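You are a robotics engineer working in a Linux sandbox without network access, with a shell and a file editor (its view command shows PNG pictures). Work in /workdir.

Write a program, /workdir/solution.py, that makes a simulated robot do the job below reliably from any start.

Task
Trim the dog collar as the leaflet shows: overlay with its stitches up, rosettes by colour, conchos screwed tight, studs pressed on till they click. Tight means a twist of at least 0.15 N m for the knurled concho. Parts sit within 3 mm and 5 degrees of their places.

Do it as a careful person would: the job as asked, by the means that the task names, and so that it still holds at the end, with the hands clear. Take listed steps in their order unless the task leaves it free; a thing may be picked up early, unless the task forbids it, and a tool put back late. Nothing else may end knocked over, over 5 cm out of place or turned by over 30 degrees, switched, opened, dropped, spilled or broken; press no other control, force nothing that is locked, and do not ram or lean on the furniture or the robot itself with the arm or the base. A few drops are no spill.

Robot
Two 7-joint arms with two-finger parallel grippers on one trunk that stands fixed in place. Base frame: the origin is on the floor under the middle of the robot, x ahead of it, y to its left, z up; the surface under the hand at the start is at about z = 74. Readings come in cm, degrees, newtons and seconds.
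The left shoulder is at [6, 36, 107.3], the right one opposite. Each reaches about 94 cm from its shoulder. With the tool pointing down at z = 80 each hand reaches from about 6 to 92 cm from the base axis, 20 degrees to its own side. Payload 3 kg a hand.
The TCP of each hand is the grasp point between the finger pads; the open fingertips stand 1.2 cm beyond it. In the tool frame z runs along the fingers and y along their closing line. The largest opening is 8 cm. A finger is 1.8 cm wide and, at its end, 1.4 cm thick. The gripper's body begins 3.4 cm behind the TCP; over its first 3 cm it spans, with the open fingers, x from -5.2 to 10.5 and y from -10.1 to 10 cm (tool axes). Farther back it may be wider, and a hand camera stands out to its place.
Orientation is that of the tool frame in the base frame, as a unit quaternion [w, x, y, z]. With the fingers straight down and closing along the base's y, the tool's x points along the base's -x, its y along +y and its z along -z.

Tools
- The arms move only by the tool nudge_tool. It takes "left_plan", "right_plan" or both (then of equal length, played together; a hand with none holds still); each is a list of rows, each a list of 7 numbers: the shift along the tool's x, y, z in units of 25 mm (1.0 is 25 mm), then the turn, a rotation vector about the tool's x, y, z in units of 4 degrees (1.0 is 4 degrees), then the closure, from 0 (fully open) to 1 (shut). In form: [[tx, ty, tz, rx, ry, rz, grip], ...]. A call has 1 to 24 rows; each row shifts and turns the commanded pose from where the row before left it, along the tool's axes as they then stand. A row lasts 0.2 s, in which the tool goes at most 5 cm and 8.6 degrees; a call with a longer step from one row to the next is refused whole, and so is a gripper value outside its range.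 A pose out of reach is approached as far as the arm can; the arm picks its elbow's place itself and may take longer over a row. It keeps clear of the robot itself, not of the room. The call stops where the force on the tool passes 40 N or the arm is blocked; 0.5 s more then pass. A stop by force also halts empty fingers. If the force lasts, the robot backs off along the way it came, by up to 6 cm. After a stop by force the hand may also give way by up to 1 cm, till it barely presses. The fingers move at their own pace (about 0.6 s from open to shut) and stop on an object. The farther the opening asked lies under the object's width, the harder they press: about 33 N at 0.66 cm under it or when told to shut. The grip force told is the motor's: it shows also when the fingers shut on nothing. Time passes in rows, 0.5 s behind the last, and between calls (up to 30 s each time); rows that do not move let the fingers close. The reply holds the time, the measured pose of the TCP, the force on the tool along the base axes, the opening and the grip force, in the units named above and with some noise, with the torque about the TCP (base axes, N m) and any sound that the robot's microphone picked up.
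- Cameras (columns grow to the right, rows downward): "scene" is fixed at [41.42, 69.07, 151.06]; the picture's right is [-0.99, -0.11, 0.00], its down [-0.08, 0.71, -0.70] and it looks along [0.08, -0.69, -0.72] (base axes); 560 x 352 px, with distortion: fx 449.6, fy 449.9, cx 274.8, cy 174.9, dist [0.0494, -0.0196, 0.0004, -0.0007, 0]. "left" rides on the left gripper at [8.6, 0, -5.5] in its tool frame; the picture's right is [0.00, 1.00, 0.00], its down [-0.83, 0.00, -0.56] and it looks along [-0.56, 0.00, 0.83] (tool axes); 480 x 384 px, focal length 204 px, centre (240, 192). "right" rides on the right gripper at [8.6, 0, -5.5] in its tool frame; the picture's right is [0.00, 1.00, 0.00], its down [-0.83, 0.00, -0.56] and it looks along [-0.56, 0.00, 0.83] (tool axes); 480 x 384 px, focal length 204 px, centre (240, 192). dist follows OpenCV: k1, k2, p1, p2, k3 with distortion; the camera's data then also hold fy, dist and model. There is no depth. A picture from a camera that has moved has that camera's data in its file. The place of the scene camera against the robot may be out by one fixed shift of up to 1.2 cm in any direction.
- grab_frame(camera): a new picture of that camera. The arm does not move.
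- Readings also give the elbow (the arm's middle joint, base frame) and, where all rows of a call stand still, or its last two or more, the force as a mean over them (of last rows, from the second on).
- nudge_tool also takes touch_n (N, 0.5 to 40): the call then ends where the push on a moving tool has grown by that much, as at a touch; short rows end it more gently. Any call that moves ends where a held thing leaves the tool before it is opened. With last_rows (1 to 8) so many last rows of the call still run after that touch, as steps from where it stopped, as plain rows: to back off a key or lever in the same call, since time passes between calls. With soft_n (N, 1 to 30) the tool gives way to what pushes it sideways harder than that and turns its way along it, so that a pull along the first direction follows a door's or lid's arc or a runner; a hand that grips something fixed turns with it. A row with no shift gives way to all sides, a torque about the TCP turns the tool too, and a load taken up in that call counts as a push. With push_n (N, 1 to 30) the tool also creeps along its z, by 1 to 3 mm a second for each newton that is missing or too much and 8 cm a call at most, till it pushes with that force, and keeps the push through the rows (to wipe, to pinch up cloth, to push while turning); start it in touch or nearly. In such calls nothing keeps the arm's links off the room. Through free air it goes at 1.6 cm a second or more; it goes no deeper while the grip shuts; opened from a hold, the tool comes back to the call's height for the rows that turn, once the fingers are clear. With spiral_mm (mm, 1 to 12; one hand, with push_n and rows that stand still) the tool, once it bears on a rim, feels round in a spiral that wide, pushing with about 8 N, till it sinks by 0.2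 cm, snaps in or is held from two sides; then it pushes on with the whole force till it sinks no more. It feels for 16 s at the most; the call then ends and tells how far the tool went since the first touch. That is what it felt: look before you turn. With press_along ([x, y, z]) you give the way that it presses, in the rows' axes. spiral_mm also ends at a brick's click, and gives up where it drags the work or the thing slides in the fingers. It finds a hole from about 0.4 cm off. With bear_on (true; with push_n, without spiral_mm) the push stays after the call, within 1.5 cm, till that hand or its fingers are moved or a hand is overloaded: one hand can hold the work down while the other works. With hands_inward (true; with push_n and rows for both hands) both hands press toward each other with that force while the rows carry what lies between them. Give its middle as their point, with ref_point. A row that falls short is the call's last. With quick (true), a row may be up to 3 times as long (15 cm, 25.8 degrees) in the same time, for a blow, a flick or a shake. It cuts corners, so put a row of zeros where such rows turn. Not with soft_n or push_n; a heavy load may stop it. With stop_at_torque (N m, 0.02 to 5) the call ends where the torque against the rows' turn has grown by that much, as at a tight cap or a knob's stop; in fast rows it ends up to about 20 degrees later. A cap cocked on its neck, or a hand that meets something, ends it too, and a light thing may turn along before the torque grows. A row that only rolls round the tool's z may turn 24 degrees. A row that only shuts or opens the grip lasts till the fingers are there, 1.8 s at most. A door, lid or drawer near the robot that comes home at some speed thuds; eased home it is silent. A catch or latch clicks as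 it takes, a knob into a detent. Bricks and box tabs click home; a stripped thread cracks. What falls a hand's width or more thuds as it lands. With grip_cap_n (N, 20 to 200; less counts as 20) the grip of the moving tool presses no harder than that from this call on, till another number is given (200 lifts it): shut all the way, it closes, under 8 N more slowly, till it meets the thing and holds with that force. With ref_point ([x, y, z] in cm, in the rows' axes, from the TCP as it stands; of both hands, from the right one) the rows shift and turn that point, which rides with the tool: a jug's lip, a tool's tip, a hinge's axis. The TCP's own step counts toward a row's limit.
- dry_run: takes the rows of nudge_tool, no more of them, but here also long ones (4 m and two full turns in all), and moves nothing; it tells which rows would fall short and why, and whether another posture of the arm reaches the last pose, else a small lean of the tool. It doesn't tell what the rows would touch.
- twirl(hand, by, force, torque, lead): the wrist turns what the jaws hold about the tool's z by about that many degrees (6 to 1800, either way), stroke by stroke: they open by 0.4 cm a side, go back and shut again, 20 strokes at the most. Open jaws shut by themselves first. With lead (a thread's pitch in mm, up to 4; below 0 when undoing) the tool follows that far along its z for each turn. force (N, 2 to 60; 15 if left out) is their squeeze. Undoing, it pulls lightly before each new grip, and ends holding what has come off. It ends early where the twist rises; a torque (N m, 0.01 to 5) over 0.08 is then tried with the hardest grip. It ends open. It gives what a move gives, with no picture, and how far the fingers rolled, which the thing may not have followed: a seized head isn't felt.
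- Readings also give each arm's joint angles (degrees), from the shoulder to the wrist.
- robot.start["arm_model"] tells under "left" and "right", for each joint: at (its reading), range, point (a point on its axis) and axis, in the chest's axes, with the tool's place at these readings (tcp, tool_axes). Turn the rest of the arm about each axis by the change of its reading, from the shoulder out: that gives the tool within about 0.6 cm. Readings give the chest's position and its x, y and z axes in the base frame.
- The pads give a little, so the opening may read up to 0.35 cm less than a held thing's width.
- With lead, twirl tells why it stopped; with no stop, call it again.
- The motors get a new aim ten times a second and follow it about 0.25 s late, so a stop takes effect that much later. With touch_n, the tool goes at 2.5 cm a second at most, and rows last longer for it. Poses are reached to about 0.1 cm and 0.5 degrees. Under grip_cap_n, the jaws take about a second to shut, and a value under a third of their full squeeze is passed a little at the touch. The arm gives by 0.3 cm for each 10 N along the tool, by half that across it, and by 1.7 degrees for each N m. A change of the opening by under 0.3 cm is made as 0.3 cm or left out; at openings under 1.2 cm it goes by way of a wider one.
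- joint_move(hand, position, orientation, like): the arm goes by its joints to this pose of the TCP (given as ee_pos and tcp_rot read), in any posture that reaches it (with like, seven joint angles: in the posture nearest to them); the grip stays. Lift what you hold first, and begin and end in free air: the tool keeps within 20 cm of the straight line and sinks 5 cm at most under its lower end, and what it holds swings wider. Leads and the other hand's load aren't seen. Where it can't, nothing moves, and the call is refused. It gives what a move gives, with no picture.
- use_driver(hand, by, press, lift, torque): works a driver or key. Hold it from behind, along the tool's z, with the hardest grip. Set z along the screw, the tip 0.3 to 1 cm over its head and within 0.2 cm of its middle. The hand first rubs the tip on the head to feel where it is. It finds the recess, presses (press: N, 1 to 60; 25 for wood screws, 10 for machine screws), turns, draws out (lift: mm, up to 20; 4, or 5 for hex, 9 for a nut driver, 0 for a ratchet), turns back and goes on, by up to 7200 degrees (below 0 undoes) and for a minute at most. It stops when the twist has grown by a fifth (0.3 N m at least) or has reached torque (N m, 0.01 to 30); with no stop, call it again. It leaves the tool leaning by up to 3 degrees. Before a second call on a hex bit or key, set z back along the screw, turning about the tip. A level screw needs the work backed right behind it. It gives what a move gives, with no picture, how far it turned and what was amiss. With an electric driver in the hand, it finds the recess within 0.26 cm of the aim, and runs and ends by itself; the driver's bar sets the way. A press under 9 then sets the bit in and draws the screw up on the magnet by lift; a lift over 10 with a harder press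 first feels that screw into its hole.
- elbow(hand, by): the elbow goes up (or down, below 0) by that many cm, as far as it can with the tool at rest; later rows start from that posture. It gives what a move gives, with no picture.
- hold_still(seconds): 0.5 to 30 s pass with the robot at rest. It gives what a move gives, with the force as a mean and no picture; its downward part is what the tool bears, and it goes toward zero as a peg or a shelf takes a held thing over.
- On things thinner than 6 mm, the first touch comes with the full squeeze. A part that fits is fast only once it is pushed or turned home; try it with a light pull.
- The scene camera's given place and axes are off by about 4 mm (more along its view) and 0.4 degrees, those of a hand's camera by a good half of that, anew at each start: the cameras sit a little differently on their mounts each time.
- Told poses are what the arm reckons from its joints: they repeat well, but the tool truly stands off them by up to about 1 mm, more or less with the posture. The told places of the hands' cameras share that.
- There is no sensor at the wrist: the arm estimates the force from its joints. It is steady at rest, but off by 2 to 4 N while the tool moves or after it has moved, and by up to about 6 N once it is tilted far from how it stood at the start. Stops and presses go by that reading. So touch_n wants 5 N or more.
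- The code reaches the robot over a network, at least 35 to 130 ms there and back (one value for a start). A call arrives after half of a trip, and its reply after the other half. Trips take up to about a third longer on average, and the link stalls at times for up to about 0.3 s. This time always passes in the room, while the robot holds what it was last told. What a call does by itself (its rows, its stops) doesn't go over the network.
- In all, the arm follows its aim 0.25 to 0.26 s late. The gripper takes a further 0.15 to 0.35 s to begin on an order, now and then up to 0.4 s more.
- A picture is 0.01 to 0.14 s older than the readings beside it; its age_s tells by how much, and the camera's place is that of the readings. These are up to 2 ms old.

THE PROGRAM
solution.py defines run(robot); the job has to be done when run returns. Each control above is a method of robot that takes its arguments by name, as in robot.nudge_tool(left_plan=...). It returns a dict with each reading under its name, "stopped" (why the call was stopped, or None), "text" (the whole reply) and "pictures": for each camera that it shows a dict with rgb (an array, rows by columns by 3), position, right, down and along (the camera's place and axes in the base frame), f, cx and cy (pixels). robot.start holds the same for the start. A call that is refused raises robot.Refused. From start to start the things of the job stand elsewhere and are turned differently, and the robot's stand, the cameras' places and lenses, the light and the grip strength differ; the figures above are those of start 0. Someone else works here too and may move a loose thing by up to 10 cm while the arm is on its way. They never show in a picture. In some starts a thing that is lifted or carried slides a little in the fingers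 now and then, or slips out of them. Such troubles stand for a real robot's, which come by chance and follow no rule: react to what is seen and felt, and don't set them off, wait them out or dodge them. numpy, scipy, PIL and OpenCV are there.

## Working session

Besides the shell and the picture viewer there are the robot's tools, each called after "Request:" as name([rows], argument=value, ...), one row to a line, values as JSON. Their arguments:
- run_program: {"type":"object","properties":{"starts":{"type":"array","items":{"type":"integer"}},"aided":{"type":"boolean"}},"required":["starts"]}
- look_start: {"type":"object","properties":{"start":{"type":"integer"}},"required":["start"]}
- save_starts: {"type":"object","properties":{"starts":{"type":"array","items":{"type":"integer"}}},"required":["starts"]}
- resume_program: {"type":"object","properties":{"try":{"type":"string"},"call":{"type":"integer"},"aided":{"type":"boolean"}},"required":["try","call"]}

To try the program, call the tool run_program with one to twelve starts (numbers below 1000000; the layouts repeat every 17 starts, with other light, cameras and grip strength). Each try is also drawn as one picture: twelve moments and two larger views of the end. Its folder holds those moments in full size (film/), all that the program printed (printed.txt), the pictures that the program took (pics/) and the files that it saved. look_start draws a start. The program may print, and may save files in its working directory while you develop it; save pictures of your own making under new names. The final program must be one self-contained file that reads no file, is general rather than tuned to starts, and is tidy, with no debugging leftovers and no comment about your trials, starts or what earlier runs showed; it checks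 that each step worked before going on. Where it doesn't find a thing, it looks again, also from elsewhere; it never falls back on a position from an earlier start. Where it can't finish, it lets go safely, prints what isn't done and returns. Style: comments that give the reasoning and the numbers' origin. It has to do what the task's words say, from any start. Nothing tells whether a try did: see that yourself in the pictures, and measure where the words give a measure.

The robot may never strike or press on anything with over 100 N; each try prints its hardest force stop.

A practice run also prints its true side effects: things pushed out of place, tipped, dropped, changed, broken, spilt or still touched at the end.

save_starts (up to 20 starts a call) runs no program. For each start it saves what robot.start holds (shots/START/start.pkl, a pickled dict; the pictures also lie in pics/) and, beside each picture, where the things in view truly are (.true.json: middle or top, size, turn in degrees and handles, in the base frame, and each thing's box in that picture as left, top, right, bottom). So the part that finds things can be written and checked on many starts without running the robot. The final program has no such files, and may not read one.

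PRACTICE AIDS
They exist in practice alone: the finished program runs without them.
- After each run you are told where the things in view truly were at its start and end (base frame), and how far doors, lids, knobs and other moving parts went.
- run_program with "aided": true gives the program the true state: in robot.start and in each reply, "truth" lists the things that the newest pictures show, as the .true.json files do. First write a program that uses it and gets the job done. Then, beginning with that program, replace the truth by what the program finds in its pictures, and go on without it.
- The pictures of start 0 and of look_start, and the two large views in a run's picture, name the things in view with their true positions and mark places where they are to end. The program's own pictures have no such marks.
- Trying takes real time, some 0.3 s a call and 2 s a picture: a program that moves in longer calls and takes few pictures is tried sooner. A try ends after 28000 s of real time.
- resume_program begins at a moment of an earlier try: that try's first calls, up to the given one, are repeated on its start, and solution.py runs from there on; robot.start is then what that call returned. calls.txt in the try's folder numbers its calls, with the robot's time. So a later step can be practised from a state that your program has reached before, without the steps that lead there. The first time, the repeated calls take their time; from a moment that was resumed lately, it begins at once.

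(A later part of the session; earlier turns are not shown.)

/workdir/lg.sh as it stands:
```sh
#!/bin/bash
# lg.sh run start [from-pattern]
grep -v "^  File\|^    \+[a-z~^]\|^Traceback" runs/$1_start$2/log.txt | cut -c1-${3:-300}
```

Request:
run_program(starts=[102,5,104,114], aided=true)

```text
start 102: the program ran to its end; ended at 706 s after 557 calls; force stops 0; side effects: none; picture: runs/014_start102/film.png
truly, at the start (base frame, cm): overlay strap middle [69.7, 1.5, 76.3], turned -90.0 degrees; teal leather rosette middle [64.0, 23.5, 76.4], turned -90.0 degrees; red leather rosette middle [64.0, -12.5, 76.4], turned -90.0 degrees; cream leather rosette middle [64.0, -20.5, 76.4], turned -90.0 degrees; red leather rosette middle [64.0, 15.5, 76.4], turned -90.0 degrees; teal leather rosette middle [64.0, 7.5, 76.4], turned -90.0 degrees; knurled concho middle [46.6, 29.5, 76.1], turned 14.0 degrees; knurled concho middle [48.8, 21.5, 76.1], turned -82.0 degrees; knurled concho middle [47.8, 12.7, 76.1], turned 148.0 degrees; knurled concho middle [36.1, 18.4, 74.7], turned 6.0 degrees; knurled concho middle [37.4, 7.2, 75.2], turned -47.0 degrees; brass stud middle [46.7, -3.8, 76.0], turned -57.0 degrees; brass stud middle [50.0, -11.5, 76.0], turned 90.0 degrees; brass stud middle [50.0, -16.5, 76.0], turned 90.0 degrees; brass stud middle [39.3, -5.4, 76.0], turned 14.0 degrees; brass stud middle [43.9, -13.1, 76.0], turned 75.0 degrees
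truly, at the end (base frame, cm): overlay strap middle [57.1, 1.4, 76.0], turned -90.0 degrees; teal leather rosette middle [57.1, -11.4, 76.4], turned -90.0 degrees; red leather rosette middle [57.1, -4.8, 76.4], turned -89.0 degrees; cream leather rosette middle [57.0, 1.5, 76.4], turned -88.0 degrees; red leather rosette middle [57.0, 7.9, 76.4], turned -89.0 degrees; teal leather rosette middle [57.0, 14.3, 76.4], turned -91.0 degrees; knurled concho middle [57.0, 1.5, 77.6], turned 15.0 degrees; knurled concho middle [57.0, -4.9, 77.6], turned -82.0 degrees; knurled concho middle [57.0, -11.3, 77.3], turned 144.0 degrees; knurled concho middle [57.0, 7.9, 77.6], turned 160.0 degrees; brass stud middle [46.7, -3.8, 76.0], turned -57.0 degrees; brass stud middle [50.0, -11.5, 76.0], turned 90.0 degrees; brass stud middle [50.0, -16.5, 76.0], turned 90.0 degrees; brass stud middle [39.3, -5.4, 76.0], turned 14.0 degrees; brass stud middle [43.9, -13.1, 76.0], turned 75.0 degrees; brass stud middle [38.9, -16.8, 76.0], turned 91.0 degrees
706.1

start 5: the program ran to its end; ended at 1538 s after 1322 calls; force stops 0; side effects: none; picture: runs/014_start5/film.png
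truly, at the start (base frame, cm): overlay strap middle [64.7, 1.5, 76.3], turned -90.0 degrees; teal leather rosette middle [59.0, 23.5, 76.4], turned -90.0 degrees; red leather rosette middle [59.0, -12.5, 76.4], turned -90.0 degrees; cream leather rosette middle [59.0, -20.5, 76.4], turned -90.0 degrees; red leather rosette middle [59.0, 15.5, 76.4], turned -90.0 degrees; teal leather rosette middle [59.0, 7.5, 76.4], turned -90.0 degrees; knurled concho middle [45.7, 31.0, 76.1], turned -113.0 degrees; knurled concho middle [41.5, 16.6, 76.1], turned 86.0 degrees; knurled concho middle [46.3, 11.5, 76.1], turned 54.0 degrees; knurled concho middle [32.5, 17.9, 75.2], turned 81.0 degrees; knurled concho middle [34.9, 12.1, 76.1], turned 78.0 degrees; brass stud middle [45.0, -6.5, 76.0], turned 90.0 degrees; brass stud middle [43.4, -11.3, 76.0], turned 9.0 degrees; brass stud middle [45.0, -16.5, 76.0], turned 90.0 degrees; dog collar middle [52.0, 0.9, 76.3], turned -90.0 degrees; collar board middle [50.5, 1.5, 75.3], turned -90.0 degrees
truly, at the end (base frame, cm): overlay strap middle [52.0, 1.4, 76.0], turned -90.0 degrees; teal leather rosette middle [52.0, -11.3, 76.4], turned -89.0 degrees; red leather rosette middle [52.0, -4.9, 76.4], turned -151.0 degrees; cream leather rosette middle [52.0, 1.5, 76.4], turned -90.0 degrees; red leather rosette middle [52.0, 7.9, 76.4], turned -91.0 degrees; teal leather rosette middle [52.0, 14.3, 76.4], turned -151.0 degrees; knurled concho middle [52.0, 7.9, 77.6], turned -158.0 degrees; knurled concho middle [52.0, -4.9, 77.6], turned 86.0 degrees; knurled concho middle [52.0, -11.3, 77.3], turned -30.0 degrees; knurled concho middle [52.0, 14.3, 77.6], turned -113.0 degrees; knurled concho middle [52.0, 1.5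, 77.6], turned 69.0 degrees; brass stud middle [52.0, 4.7, 76.8], turned 89.0 degrees; brass stud middle [32.8, -4.6, 74.6], turned -70.0 degrees; brass stud middle [32.8, -14.6, 74.6], turned -30.0 degrees; brass stud middle [52.0, -1.7, 76.8], turned 66.0 degrees; collar board middle [50.5, 1.5, 75.3], turned -90.0 degrees
1537.6

start 104: the program ran to its end; ended at 821 s after 1189 calls; force stops 0; side effects: collar stud4 is still touched; picture: runs/014_start104/film.png
truly, at the start (base frame, cm): overlay strap middle [74.7, -8.5, 76.3], turned -90.0 degrees; teal leather rosette middle [69.0, 13.5, 76.4], turned -90.0 degrees; red leather rosette middle [69.0, -22.5, 76.4], turned -90.0 degrees; cream leather rosette middle [69.0, -30.5, 76.4], turned -90.0 degrees; red leather rosette middle [69.0, 5.5, 76.4], turned -90.0 degrees; teal leather rosette middle [69.0, -2.5, 76.4], turned -90.0 degrees; knurled concho middle [53.9, 17.1, 76.1], turned -40.0 degrees; knurled concho middle [55.1, 11.0, 76.1], turned -128.0 degrees; knurled concho middle [55.1, -2.5, 76.1], turned -40.0 degrees; knurled concho middle [43.7, 10.9, 76.1], turned -104.0 degrees; knurled concho middle [48.8, -4.1, 76.1], turned 65.0 degrees; brass stud middle [57.4, -17.8, 76.0], turned 8.0 degrees; brass stud middle [51.6, -21.5, 76.0], turned 67.0 degrees; brass stud middle [56.7, -27.1, 76.0], turned -159.0 degrees; brass stud middle [44.2, -19.7, 76.0], turned 92.0 degrees; brass stud middle [40.7, -24.6, 74.6], turned -65.0 degrees
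truly, at the end (base frame, cm): overlay strap middle [62.0, -8.4, 76.0], turned -90.0 degrees; teal leather rosette middle [62.0, -21.3, 76.4], turned -90.0 degrees; red leather rosette middle [62.0, -14.9, 76.4], turned -90.0 degrees; cream leather rosette middle [62.0, -8.5, 76.4], turned -90.0 degrees; red leather rosette middle [62.0, -2.1, 76.4], turned -29.0 degrees; teal leather rosette middle [62.0, 4.3, 76.4], turned -152.0 degrees; knurled concho middle [62.0, -14.9, 77.6], turned -40.0 degrees; knurled concho middle [62.0, -21.3, 77.3], turned -137.0 degrees; knurled concho middle [62.0, -2.1, 77.6], turned -40.0 degrees; knurled concho middle [62.0, -8.5, 77.6], turned -110.0 degrees; knurled concho middle [62.0, 4.3, 77.6], turned 66.0 degrees; brass stud middle [62.0, 7.5, 76.8], turned 98.0 degrees; brass stud middle [62.0, 1.1, 76.8], turned 68.0 degrees; brass stud middle [40.6, -24.5, 76.1], turned -67.0 degrees; brass stud middle [62.0, -11.7, 76.8], turned -69.0 degrees; collar board middle [60.5, -8.5, 75.3], turned -90.0 degrees
792.1

start 114: the program ran to its end; ended at 944 s after 785 calls; force stops 1, the hardest at 40 N; side effects: none; picture: runs/014_start114/film.png
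truly, at the start (base frame, cm): overlay strap middle [64.7, 6.5, 76.3], turned -90.0 degrees; teal leather rosette middle [59.0, 28.5, 76.4], turned -90.0 degrees; red leather rosette middle [59.0, -7.5, 76.4], turned -90.0 degrees; cream leather rosette middle [59.0, -15.5, 76.4], turned -90.0 degrees; red leather rosette middle [59.0, 20.5, 76.4], turned -90.0 degrees; teal leather rosette middle [59.0, 12.5, 76.4], turned -90.0 degrees; knurled concho middle [45.0, 28.5, 76.1], turned 90.0 degrees; knurled concho middle [46.0, 19.1, 76.1], turned -156.0 degrees; knurled concho middle [44.9, 13.8, 76.1], turned 128.0 degrees; knurled concho middle [37.0, 21.0, 76.1], turned 18.0 degrees; knurled concho middle [30.1, 13.9, 74.7], turned 157.0 degrees; brass stud middle [45.0, -1.5, 76.0], turned 90.0 degrees; brass stud middle [46.4, -8.1, 76.0], turned 62.0 degrees; brass stud middle [45.0, -11.5, 76.0], turned 90.0 degrees; brass stud middle [35.2, -4.8, 76.0], turned -62.0 degrees; brass stud middle [39.4, -10.0, 76.0], turned 1.0 degrees
truly, at the end (base frame, cm): overlay strap middle [47.8, 5.8, 76.0], turned -72.0 degrees; red leather rosette middle [49.8, -0.3, 76.9], turned -71.0 degrees; cream leather rosette middle [47.8, 5.8, 76.4], turned -69.0 degrees; red leather rosette middle [45.9, 11.9, 76.4], turned -69.0 degrees; teal leather rosette middle [44.0, 18.0, 76.4], turned -144.0 degrees; knurled concho middle [52.0, 6.5, 76.3], turned 110.0 degrees; knurled concho middle [52.1, 0.2, 76.9], turned -140.0 degrees; knurled concho middle [51.8, -6.4, 77.3], turned 141.0 degrees; knurled concho middle [49.8, 14.0, 76.1], turned 36.0 degrees; brass stud middle [43.6, -4.0, 76.0], turned 108.0 degrees; brass stud middle [47.0, -9.8, 76.0], turned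 80.0 degrees; brass stud middle [46.7, -13.5, 76.0], turned 108.0 degrees; brass stud middle [35.3, -10.1, 76.0], turned -45.0 degrees; brass stud middle [40.9, -13.8, 76.0], turned 18.0 degrees; brass stud middle [44.4, -15.3, 76.0], turned 92.0 degrees; dog collar middle [48.1, 5.2, 76.3], turned -72.0 degrees
943.9
```

```bash
cd /workdir; ./lg.sh 014 114 260 | grep -v "r loose\|l loose" | sed -n '4,200p' | cut -c1-210 | awk 'NR<4 || NR>24'
```

```text
#110 t129 42:26 l thread True sunk 1.16 of 1.10 res [ 0.03 -0.01  0.01] [ 0.04 -0.3   0.2 ] F [-1.0, 1.0, 3.8]
#114 t132 42:34 l overlay [-0.02 -0.02 -0.  ] TRUE overlay  d=[ 0.09 -0.17 -0.06] tilt 0 yaw -90.0
#120 t137 42:41 l inspect teal rosette [58.79 12.67 76.44] tilt 0 hd 0 [0.93 0.74] TRUE teal lea d=[ 0.21 -0.17 -0.04] tilt 0 yaw -90.0
#238 t261 46:31 r thread True sunk 1.09 of 0.95 res [-0.03  0.05  0.06] [ 0.08 -0.08 -0.05] F [-3.2, 2.3, 1.2]
#242 t264 46:39 r sat -2 [ 0.12  0.   -0.14] 0.52 collar [ 0.01 -0.02  0.01] TRUE red leat d=[0.06 0.04 0.02] tilt 0 yaw -90.0
#251 t274 46:50 l inspect teal rosette [58.82 28.78 76.36] tilt 0 hd 0 [0.77 0.83] TRUE teal lea d=[ 0.18 -0.28  0.04] tilt 0 yaw -90.0
#262 t284 47:00 l pick [-0.02  0.    1.02] [-0.  0. -1.] yaw -90 w 3.48 37.3
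#267 t288 47:06 l held [-0.14 -0.06  0.  ] 0.57 tilt 5 w 3.48 TRUE teal lea d=[ 0.   -0.23 -0.02] tilt 2 yaw -90.0
#271 t295 47:15 l thread True sunk 1.09 of 0.95 res [-0.    0.01  0.03] [0.08 0.08 0.06] F [0.3, -0.2, 0.8]
#275 t298 47:21 l sat -4 [ 0.03  0.   -0.06] 0.59 collar [ 0.02  0.01 -0.01] TRUE teal lea d=[ 0.13 -0.29 -0.03] tilt 0 yaw -90.0
Once more: no concho lies where one was seen.
#295 t322 47:45 l inspect concho [44.78 14.02 76.11] tilt 0 hd 0 [1.09 0.74] TRUE knurled  d=[ 0.12 -0.22 -0.01] tilt 0 yaw 128.0
#306 t332 47:56 l pick [ 0.04 -0.    0.67] [-0.  0. -1.] yaw -90 w 2.28 36.3
#311 t338 48:04 l held [-0.44 -0.02  0.  ] -0.05 tilt 30 w 2.28 TRUE knurled  d=[ 0.09 -0.24 -0.02] tilt 0 yaw 127.0
#315 t344 48:17 l thread True sunk 0.29 of 0.30 res [-0.   -0.05  0.05] [ 0.08 -0.24  0.2 ] F [-0.2, 0.1, 0.9]
   #316 twirl t408 [52.06, -6.17, 77.92] F [-0.3, -0.8, -1.1] w 3.61 ['fingers rolled: 1080.0', 'strokes: 7']
   #317 twirl t444 [51.82, -6.35, 77.99] F [-1.3, -1.1, 0.1] w 5.69 ['heard: thud', 'fingers rolled: 360.0', 'strokes: 3']
   #318 twirl t467 [51.81, -6.34, 77.99] F [0.3, -0.1, 0.1] w 3.49 ['fingers rolled: 2.0', 'strokes: 2', 'stopped: the twist at the wrist rose to the torque asked for']
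#322 t470 54:36 l sat -4 [-0.12  0.    0.16] 0.50 collar [-0.02  0.02  0.02] TRUE knurled  d=[-0.14 -0.3   0.01] tilt 0 yaw 141.0
Once more: no concho lies where one was seen.
#341 t488 55:04 l inspect concho [38.22 16.14 76.11] tilt 0 hd 0 [1.16 0.75] TRUE knurled  d=[ 0.08 -0.14 -0.01] tilt 0 yaw -138.0
Once more: the fingers met something at the concho.
#366 t513 55:40 l inspect concho [38.19 16.16 76.11] tilt 0 hd 0 [1.31 0.69] TRUE knurled  d=[ 0.11 -0.16 -0.01] tilt 0 yaw -138.0
#377 t523 55:56 l pick [-0.01  0.    0.95] [-0.  0. -1.] yaw -90 w 2.28 36.8
#382 t527 56:04 l held [-0.52 -0.08  0.  ] 0.14 tilt 30 w 2.28 TRUE knurled  d=[ 0.03 -0.21 -0.08] tilt 0 yaw -138.0
#386 t532 56:14 l thread True sunk 0.42 of 0.30 res [ 0.06 -0.05 -0.09] [0.24 0.08 0.08] F [-0.4, 0.7, 1.8]
#391 t536 56:28 l sat -2 [ 0.06  0.   -0.24] 0.25 collar [0. 0. 0.] TRUE knurled  d=[ 0.16 -0.18 -0.37] tilt 26 yaw -137.0
#397 t542 56:38 l inspect concho [33.33 24.22 76.08] tilt 0 hd 0 [1.22 0.64] TRUE knurled  d=[ 0.17 -0.12  0.02] tilt 0 yaw 109.0
#408 t554 56:59 l pick [0.06 0.   0.71] [ 0. -0. -1.] yaw -90 w 2.16 36.9
#413 t558 57:09 l held [-0.4 -0.1 -0. ] 0.05 tilt 35 w 2.16 TRUE knurled  d=[ 0.1  -0.18  0.03] tilt 0 yaw 111.0
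#417 t563 57:19 l thread True sunk 0.47 of 0.30 res [ 0.06  0.05 -0.07] [ 0.16 -0.32 -0.24] F [0.7, -1.1, 0.7]
#422 t568 57:27 l sat 0 [ 0.03  0.   -0.9 ] 0.46 collar [0. 0. 0.] TRUE knurled  d=[ 0.09 -0.18 -0.96] tilt 13 yaw 110.0
Once more: no concho lies where one was seen.
Once more: no concho lies where one was seen.
Once more: no concho lies where one was seen.
Once more: no concho lies where one was seen.
#622 t783 02:38 l inspect concho [40.73 31.28 75.88] tilt 163 hd 148 [0.26 0.23] TRUE teal lea d=[  3.27 -13.28   0.52] tilt 0 yaw -144.0
   #632 nudge_tool t794 [40.74, 31.21, 77.35] F [-0.7, 0.3, -1.2] w 2.94 ['stops so far: 1, the hardest at 40 N', 'stopped in row 3 (left hand): the force on the tool passed its limit at 40 N (the readings are 
Once more: the fingers met something at the concho.
#679 t834 03:57 l inspect concho [28.96 14.99 75.92] tilt 0 hd 0 [1.07 0.69] TRUE knurled  d=[ 0.04 -0.09  0.18] tilt 0 yaw 37.0
#690 t844 04:15 l pick [0.   0.   0.65] [-0.  0. -1.] yaw -90 w 2.28 37.5
#695 t848 04:22 l held [-0.54  0.02  0.  ] 0.11 tilt 30 w 2.27 TRUE knurled  d=[ 0.03 -0.01  0.23] tilt 1 yaw 36.0
   #703 nudge_tool t874 [49.69, 14.0, 77.16] F [0.8, 0.3, 1.0] w 2.27 ['the left tool went since the first touch: [0.49, 0.12, -0.67]', 'stops so far: 1, the hardest at 40 N', 'stopped in row 3 (left hand): it 
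#703 t874 05:30 l thread True sunk 1.40 of 0.30 res [ 0.72 -5.68 -1.11] [-2.59 -1.14  0.08] F [0.8, 0.3, 1.0]
Once more: the part isn't on its post.
Once more: no concho lies where one was seen.
#738 t908 07:02 l inspect concho [49.67 14.18 76.11] tilt 0 hd 0 [0.5  0.52] TRUE knurled  d=[ 0.13 -0.18 -0.01] tilt 0 yaw 36.0
Once more: the fingers find no room at the concho.
<run_path>.Stuck: no concho is to be found
```

View /workdir/runs/014_start114/film.png

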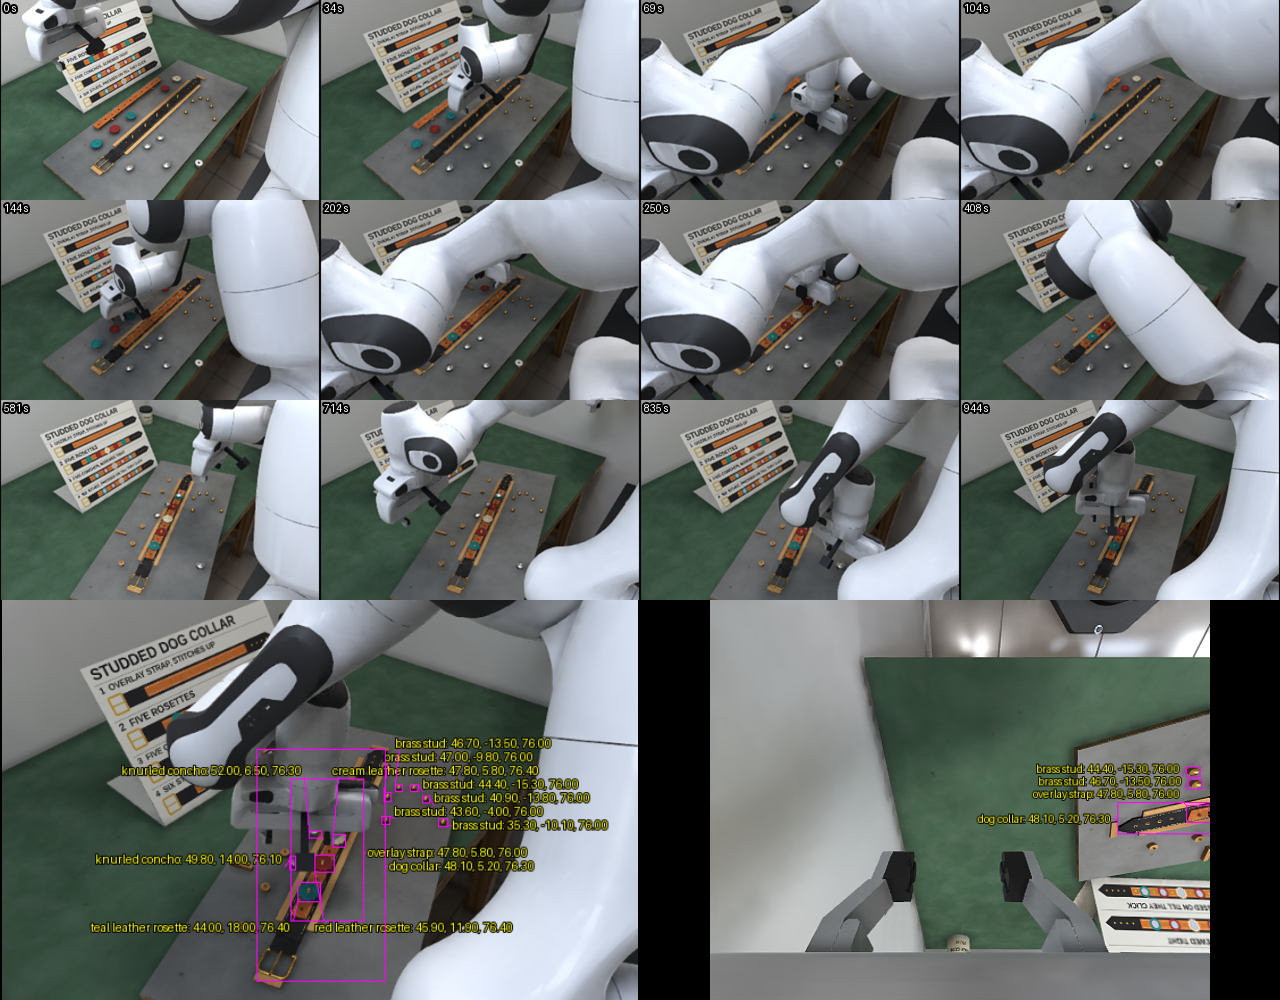

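```bash
cd /workdir && f() { ./lg.sh 014 $1 400 | grep -v "r loose\|l loose" | awk '/inspect concho/{p=1} p||/Once|heard/' | sed 's/; the commanded pose.*//; s/TRUE [a-z ]* d=/d=/' | cut -c1-200; }; f 102; echo; f 104 | grep -v "held\|thread True" | head -90
```

```text
Once more: no teal rosette lies where one was seen.
Once more: no teal rosette lies where one was seen.
#313 t335 47:32 l inspect concho [47.71 12.7  76.09] tilt 0 hd 0 [0.72 0.71] d=[0.09 0.   0.01] tilt 0 yaw 148.0
#324 t346 47:42 l pick [0.03 0.   0.69] [-0.01  0.   -1.  ] yaw -90 w 2.23 40.9
#329 t350 47:49 l held [-0.76 -0.1   0.  ] -0.13 tilt 40 w 2.23 d=[ 0.1   0.01 -0.03] tilt 0 yaw 149.0
#333 t355 47:58 l thread True sunk 0.30 of 0.30 res [ 0.02  0.03 -0.04] [-0.    0.16  0.18] F [-2.2, 0.6, 4.0]
   #334 twirl t418 [57.01, -11.33, 78.06] F [-1.3, 2.2, -1.6] w 3.58 ['fingers rolled: 1070.0', 'strokes: 7']
   #335 twirl t446 [57.04, -11.22, 77.99] F [0.2, -0.8, -1.9] w 3.49 ['fingers rolled: 360.0', 'strokes: 3']
   #336 twirl t468 [57.02, -11.22, 77.96] F [-1.2, 0.4, -0.8] w 3.49 ['fingers rolled: 11.0', 'strokes: 2', 'stopped: the twist at the wrist rose to the torque asked for']
#340 t471 53:28 l sat -4 [-0.06  0.   -0.04] 0.63 collar [ 0.01  0.02 -0.02] d=[0.05 0.12 0.05] tilt 0 yaw 144.0
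#346 t478 53:36 l inspect concho [37.26  7.35 75.15] tilt 51 hd 166 [0.56 0.53] d=[0.04 0.05 0.05] tilt 47 yaw -43.0
#358 t490 53:52 l pick [ 0.03 -0.    0.91] [-0. -0. -1.] yaw -181 w 2.14 41.0
   #359 nudge_tool t492 [36.58, 7.21, 83.57] F [0.0, -1.0, -0.8] w 0.0 ['stopped in row 2 (left hand): the held thing left the tool
Once more: the concho slipped out of the fingers.
   #360 nudge_tool t493 [36.61, 7.2, 83.56] F [0.0, -1.1, -0.9] w 2.0 ['heard: thud']
#373 t510 54:20 l inspect concho [48.72 21.51 76.09] tilt 0 hd 0 [0.89 0.62] d=[ 0.08 -0.01  0.01] tilt 0 yaw -82.0
#384 t521 54:37 l pick [-0.01 -0.    0.74] [-0. -0. -1.] yaw -90 w 2.28 41.2
#389 t525 54:47 l held [-0.1  -0.08  0.  ] -0.01 tilt 40 w 2.27 d=[ 0.06  0.02 -0.12] tilt 0 yaw -82.0
#393 t531 54:59 l thread True sunk 0.24 of 0.30 res [-0.03  0.02  0.08] [ 0.   -0.16 -0.06] F [-1.4, 1.1, -1.1]
#398 t535 55:10 l sat -2 [0.06 0.   0.42] 0.58 collar [-0.04  0.05 -0.03] d=[ 0.1  -0.02  0.37] tilt 0 yaw -82.0
#404 t540 55:18 l inspect concho [46.5  29.47 76.09] tilt 0 hd 0 [0.79 0.61] d=[0.1  0.03 0.01] tilt 0 yaw 14.0
#415 t550 55:33 l pick [0.03 0.   0.74] [ 0.  0. -1.] yaw -90 w 2.23 41.3
#420 t556 55:44 l held [-0.02  0.    0.  ] 0.20 tilt 0 w 2.23 d=[0.1  0.02 0.  ] tilt 0 yaw 14.0
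#424 t561 55:57 l thread True sunk 0.29 of 0.30 res [ 0.01 -0.01 -0.04] [-0.    0.49  0.1 ] F [-2.1, 1.0, 3.5]
#429 t566 56:10 l sat 0 [-0.03  0.    0.32] 0.43 collar [ 0.05  0.01 -0.01] d=[0.02 0.13 0.37] tilt 0 yaw 15.0
#435 t571 56:19 l inspect concho [36.08 18.39 74.69] tilt 180 hd -180 [1.36 1.23] d=[0.02 0.01 0.01] tilt 180 yaw 6.0
#448 t588 56:43 l pick [ 0.08 -0.    1.11] [0.47 0.   0.88] yaw -15 w 2.14 41.2
#456 t600 57:08 l put_down [42.42 19.43 76.62] pitch 52
#464 t607 57:20 l inspect concho [42.46 19.43 76.5 ] tilt 85 hd 180 [0.72 0.57] d=[ 0.14  0.07 -0.  ] tilt 90 yaw 90.0
   #476 nudge_tool t621 [42.42, 19.57, 78.65] F [0.1, -0.1, 0.1] w 0.0 ['stopped in row 2 (left hand): the held thing left the tool
Once more: the concho slipped out of the fingers.
#492 t638 58:05 l inspect concho [43.83 19.38 76.09] tilt 0 hd 0 [0.67 0.58] d=[0.07 0.02 0.01] tilt 0 yaw 163.0
#503 t648 58:19 l pick [0.   0.   0.71] [ 0.  0. -1.] yaw -90 w 2.16 40.7
#508 t652 58:29 l held [-0.02  0.02  0.  ] 0.30 tilt 0 w 2.16 d=[ 0.08  0.02 -0.02] tilt 0 yaw 160.0
#512 t657 58:42 l thread True sunk 0.29 of 0.30 res [0.05 0.07 0.05] [ 0.08  0.41 -0.32] F [-2.6, 0.4, 4.5]
#517 t662 58:54 l sat 2 [0.03 0.   0.38] 0.71 collar [0.01 0.01 0.01] d=[0.06 0.03 0.37] tilt 0 yaw 160.0
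<run_path>.Stuck: no concho is to be found


#281 t309 46:19 r inspect concho [55.06 11.12 76.09] tilt 0 hd 0 [1.18 0.5 ] d=[ 0.04 -0.12  0.01] tilt 0 yaw -128.0
#292 t320 46:33 r pick [-0.04  0.    0.78] [ 0.  0. -1.] yaw 91 w 2.32 30.3
   #302 twirl t396 [61.92, -21.33, 78.06] F [-2.3, 0.5, 1.7] w 3.68 ['fingers rolled: 1110.0', 'strokes: 7']
   #303 twirl t432 [61.97, -21.31, 77.91] F [-1.2, 0.6, 1.6] w 3.52 ['fingers rolled: 326.0', 'strokes: 4', 'stopped: the twist at the wrist rose to the torque asked for']
#307 t435 51:33 r sat -4 [-0.06  0.    0.1 ] 0.67 collar [-0.01  0.01  0.  ] d=[ 0.03 -0.16  0.07] tilt 0 yaw -137.0
#314 t443 51:45 r inspect concho [53.85 17.22 76.09] tilt 0 hd 0 [1.11 0.53] d=[ 0.05 -0.12  0.01] tilt 0 yaw -40.0
#325 t453 51:58 r pick [-0.   -0.    0.77] [ 0. -0. -1.] yaw 90 w 2.32 30.3
#339 t468 52:28 r sat -2 [-0.06  0.    0.32] 0.22 collar [ 0.02 -0.    0.02] d=[ 0.04 -0.16  0.34] tilt 0 yaw -40.0
#345 t474 52:37 r inspect concho [43.61 11.03 76.09] tilt 0 hd 0 [1.08 0.62] d=[ 0.09 -0.13  0.01] tilt 0 yaw -104.0
#356 t486 52:57 r pick [-0.03 -0.    0.76] [ 0.  0. -1.] yaw 90 w 2.24 29.7
#370 t500 53:28 r sat 0 [-0.03  0.    0.32] 0.28 collar [-0.04 -0.    0.03] d=[ 0.1  -0.16  0.33] tilt 0 yaw -110.0
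#381 t512 53:42 r inspect concho [55.05 -2.4  76.09] tilt 0 hd 0 [1.15 0.65] d=[ 0.05 -0.1   0.01] tilt 0 yaw -40.0
Once more: the concho is gone from its place.
#400 t533 54:03 r inspect concho [55.04 -2.38 76.09] tilt 0 hd 0 [1.21 0.65] d=[ 0.06 -0.12  0.01] tilt 0 yaw -40.0
#411 t543 54:16 r pick [-0.08 -0.    0.69] [-0.  0. -1.] yaw 90 w 2.32 29.6
#425 t556 54:41 r sat 2 [0.   0.   0.36] 0.30 collar [-0.01 -0.02 -0.01] d=[ 0.07 -0.13  0.36] tilt 0 yaw -40.0
#431 t560 54:47 r inspect concho [49.46 -9.57 76.09] tilt 0 hd 0 [1.14 0.6 ] d=[ 0.04 -0.13  0.01] tilt 0 yaw 66.0
#442 t570 55:00 r pick [-0.01  0.    0.7 ] [-0.01 -0.   -1.  ] yaw 90 w 2.16 30.5
#456 t583 55:29 r sat 4 [0.03 0.   0.42] 0.28 collar [-0.   -0.1   0.02] d=[ 0.05 -0.06  0.33] tilt 0 yaw 66.0
#462 t589 55:36 r inspect stud [ 57.33 -17.66  76.04] tilt 0 hd 0 [1.48 0.97] d=[ 0.07 -0.14 -0.04] tilt 0 yaw 8.0
#473 t600 55:47 r pick [-0.09 -0.    0.78] [-0.  0. -1.] yaw 0 w 1.2 30.3
   #486 nudge_tool t613 [62.01, 7.38, 77.6] F [-6.5, -5.9, 19.8] w 1.2 ['heard: snap']
#490 t617 56:30 r sat 5 [0.  0.  0.1] 0.63 collar [ 0.05 -0.14  0.03] d=[ 0.   -0.02 -0.03] tilt 0 yaw 98.0
#497 t622 56:38 r inspect stud [ 51.55 -21.41  76.04] tilt 0 hd 0 [1.65 1.07] d=[ 0.05 -0.09 -0.04] tilt 0 yaw 66.0
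#508 t632 56:50 r pick [ 0.02 -0.    0.77] [-0. -0. -1.] yaw 90 w 1.12 29.7
   #520 nudge_tool t644 [62.01, 1.21, 77.61] F [-8.2, -4.0, 18.3] w 1.12 ['heard: snap']
#524 t648 57:33 r sat 3 [0.06 0.   0.1 ] 0.90 collar [ 0.02 -0.06 -0.02] d=[ 0.03 -0.1   0.02] tilt 0 yaw 68.0
#531 t654 57:42 r inspect stud [ 56.66 -26.97  76.04] tilt 0 hd 0 [1.44 1.14] d=[ 0.04 -0.13 -0.04] tilt 0 yaw -160.0
#542 t664 57:53 r pick [0.01 0.   0.78] [-0.  0. -1.] yaw 15 w 1.2 30.1
   #554 nudge_tool t677 [62.01, -5.22, 77.61] F [-5.9, -3.5, 18.5] w 1.2 ['heard: snap']
#558 t681 58:29 r sat 1 [0.   0.   0.08] 0.76 collar [ 0.03 -0.02  0.02] d=[ 0.03 -0.14 -0.01] tilt 0 yaw -84.0
#565 t686 58:36 r inspect stud [ 46.19 -26.6   76.04] tilt 0 hd 0 [1.56 1.18] d=[ 0.01 -0.1  -0.04] tilt 0 yaw -76.0
#576 t696 58:45 r pick [-0.05 -0.    0.75] [-0.  0. -1.] yaw 90 w 1.16 29.7
   #588 nudge_tool t708 [62.01, -11.52, 77.5] F [-6.2, -2.4, 17.8] w 1.16 ['heard: snap']
#592 t711 59:18 r sat -1 [ 0.03  0.   -0.02] 0.88 collar [0.01 0.04 0.02] d=[ 0.04 -0.2  -0.01] tilt 0 yaw -69.0
#599 t716 59:24 r inspect stud [ 44.16 -19.58  76.04] tilt 0 hd 0 [1.72 1.05] d=[ 0.04 -0.12 -0.04] tilt 0 yaw 92.0
#610 t726 59:35 r pick [-0.03 -0.    0.79] [ 0.  0. -1.] yaw 90 w 1.2 29.6
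   #623 nudge_tool t739 [62.02, -17.96, 77.61] F [-8.8, -2.9, 22.9] w 1.2 ['heard: snap']
#627 t743 00:13 r sat -3 [0. 0. 0.] 0.91 collar [0.01 0.07 0.02] d=[ 0.02 -0.23 -0.01] tilt 0 yaw 91.0
#634 t748 00:20 r inspect stud [ 40.52 -24.47  74.64] tilt 180 hd -180 [0.51 0.25] d=[ 0.18 -0.13 -0.04] tilt 90 yaw -65.0
Once more: the fingers didn't get the stud by its sides.
#661 t779 00:50 r inspect stud [ 40.63 -24.47  74.68] tilt 88 hd 21 [0.6  0.58] d=[ 0.07 -0.13 -0.08] tilt 90 yaw -65.0
#709 t792 01:10 r pick [-0.27  0.    0.84] [-1.   -0.   -0.04] yaw 22 w 1.12 29.8
<run_path>.Stuck: there is no free spot for the stud
```

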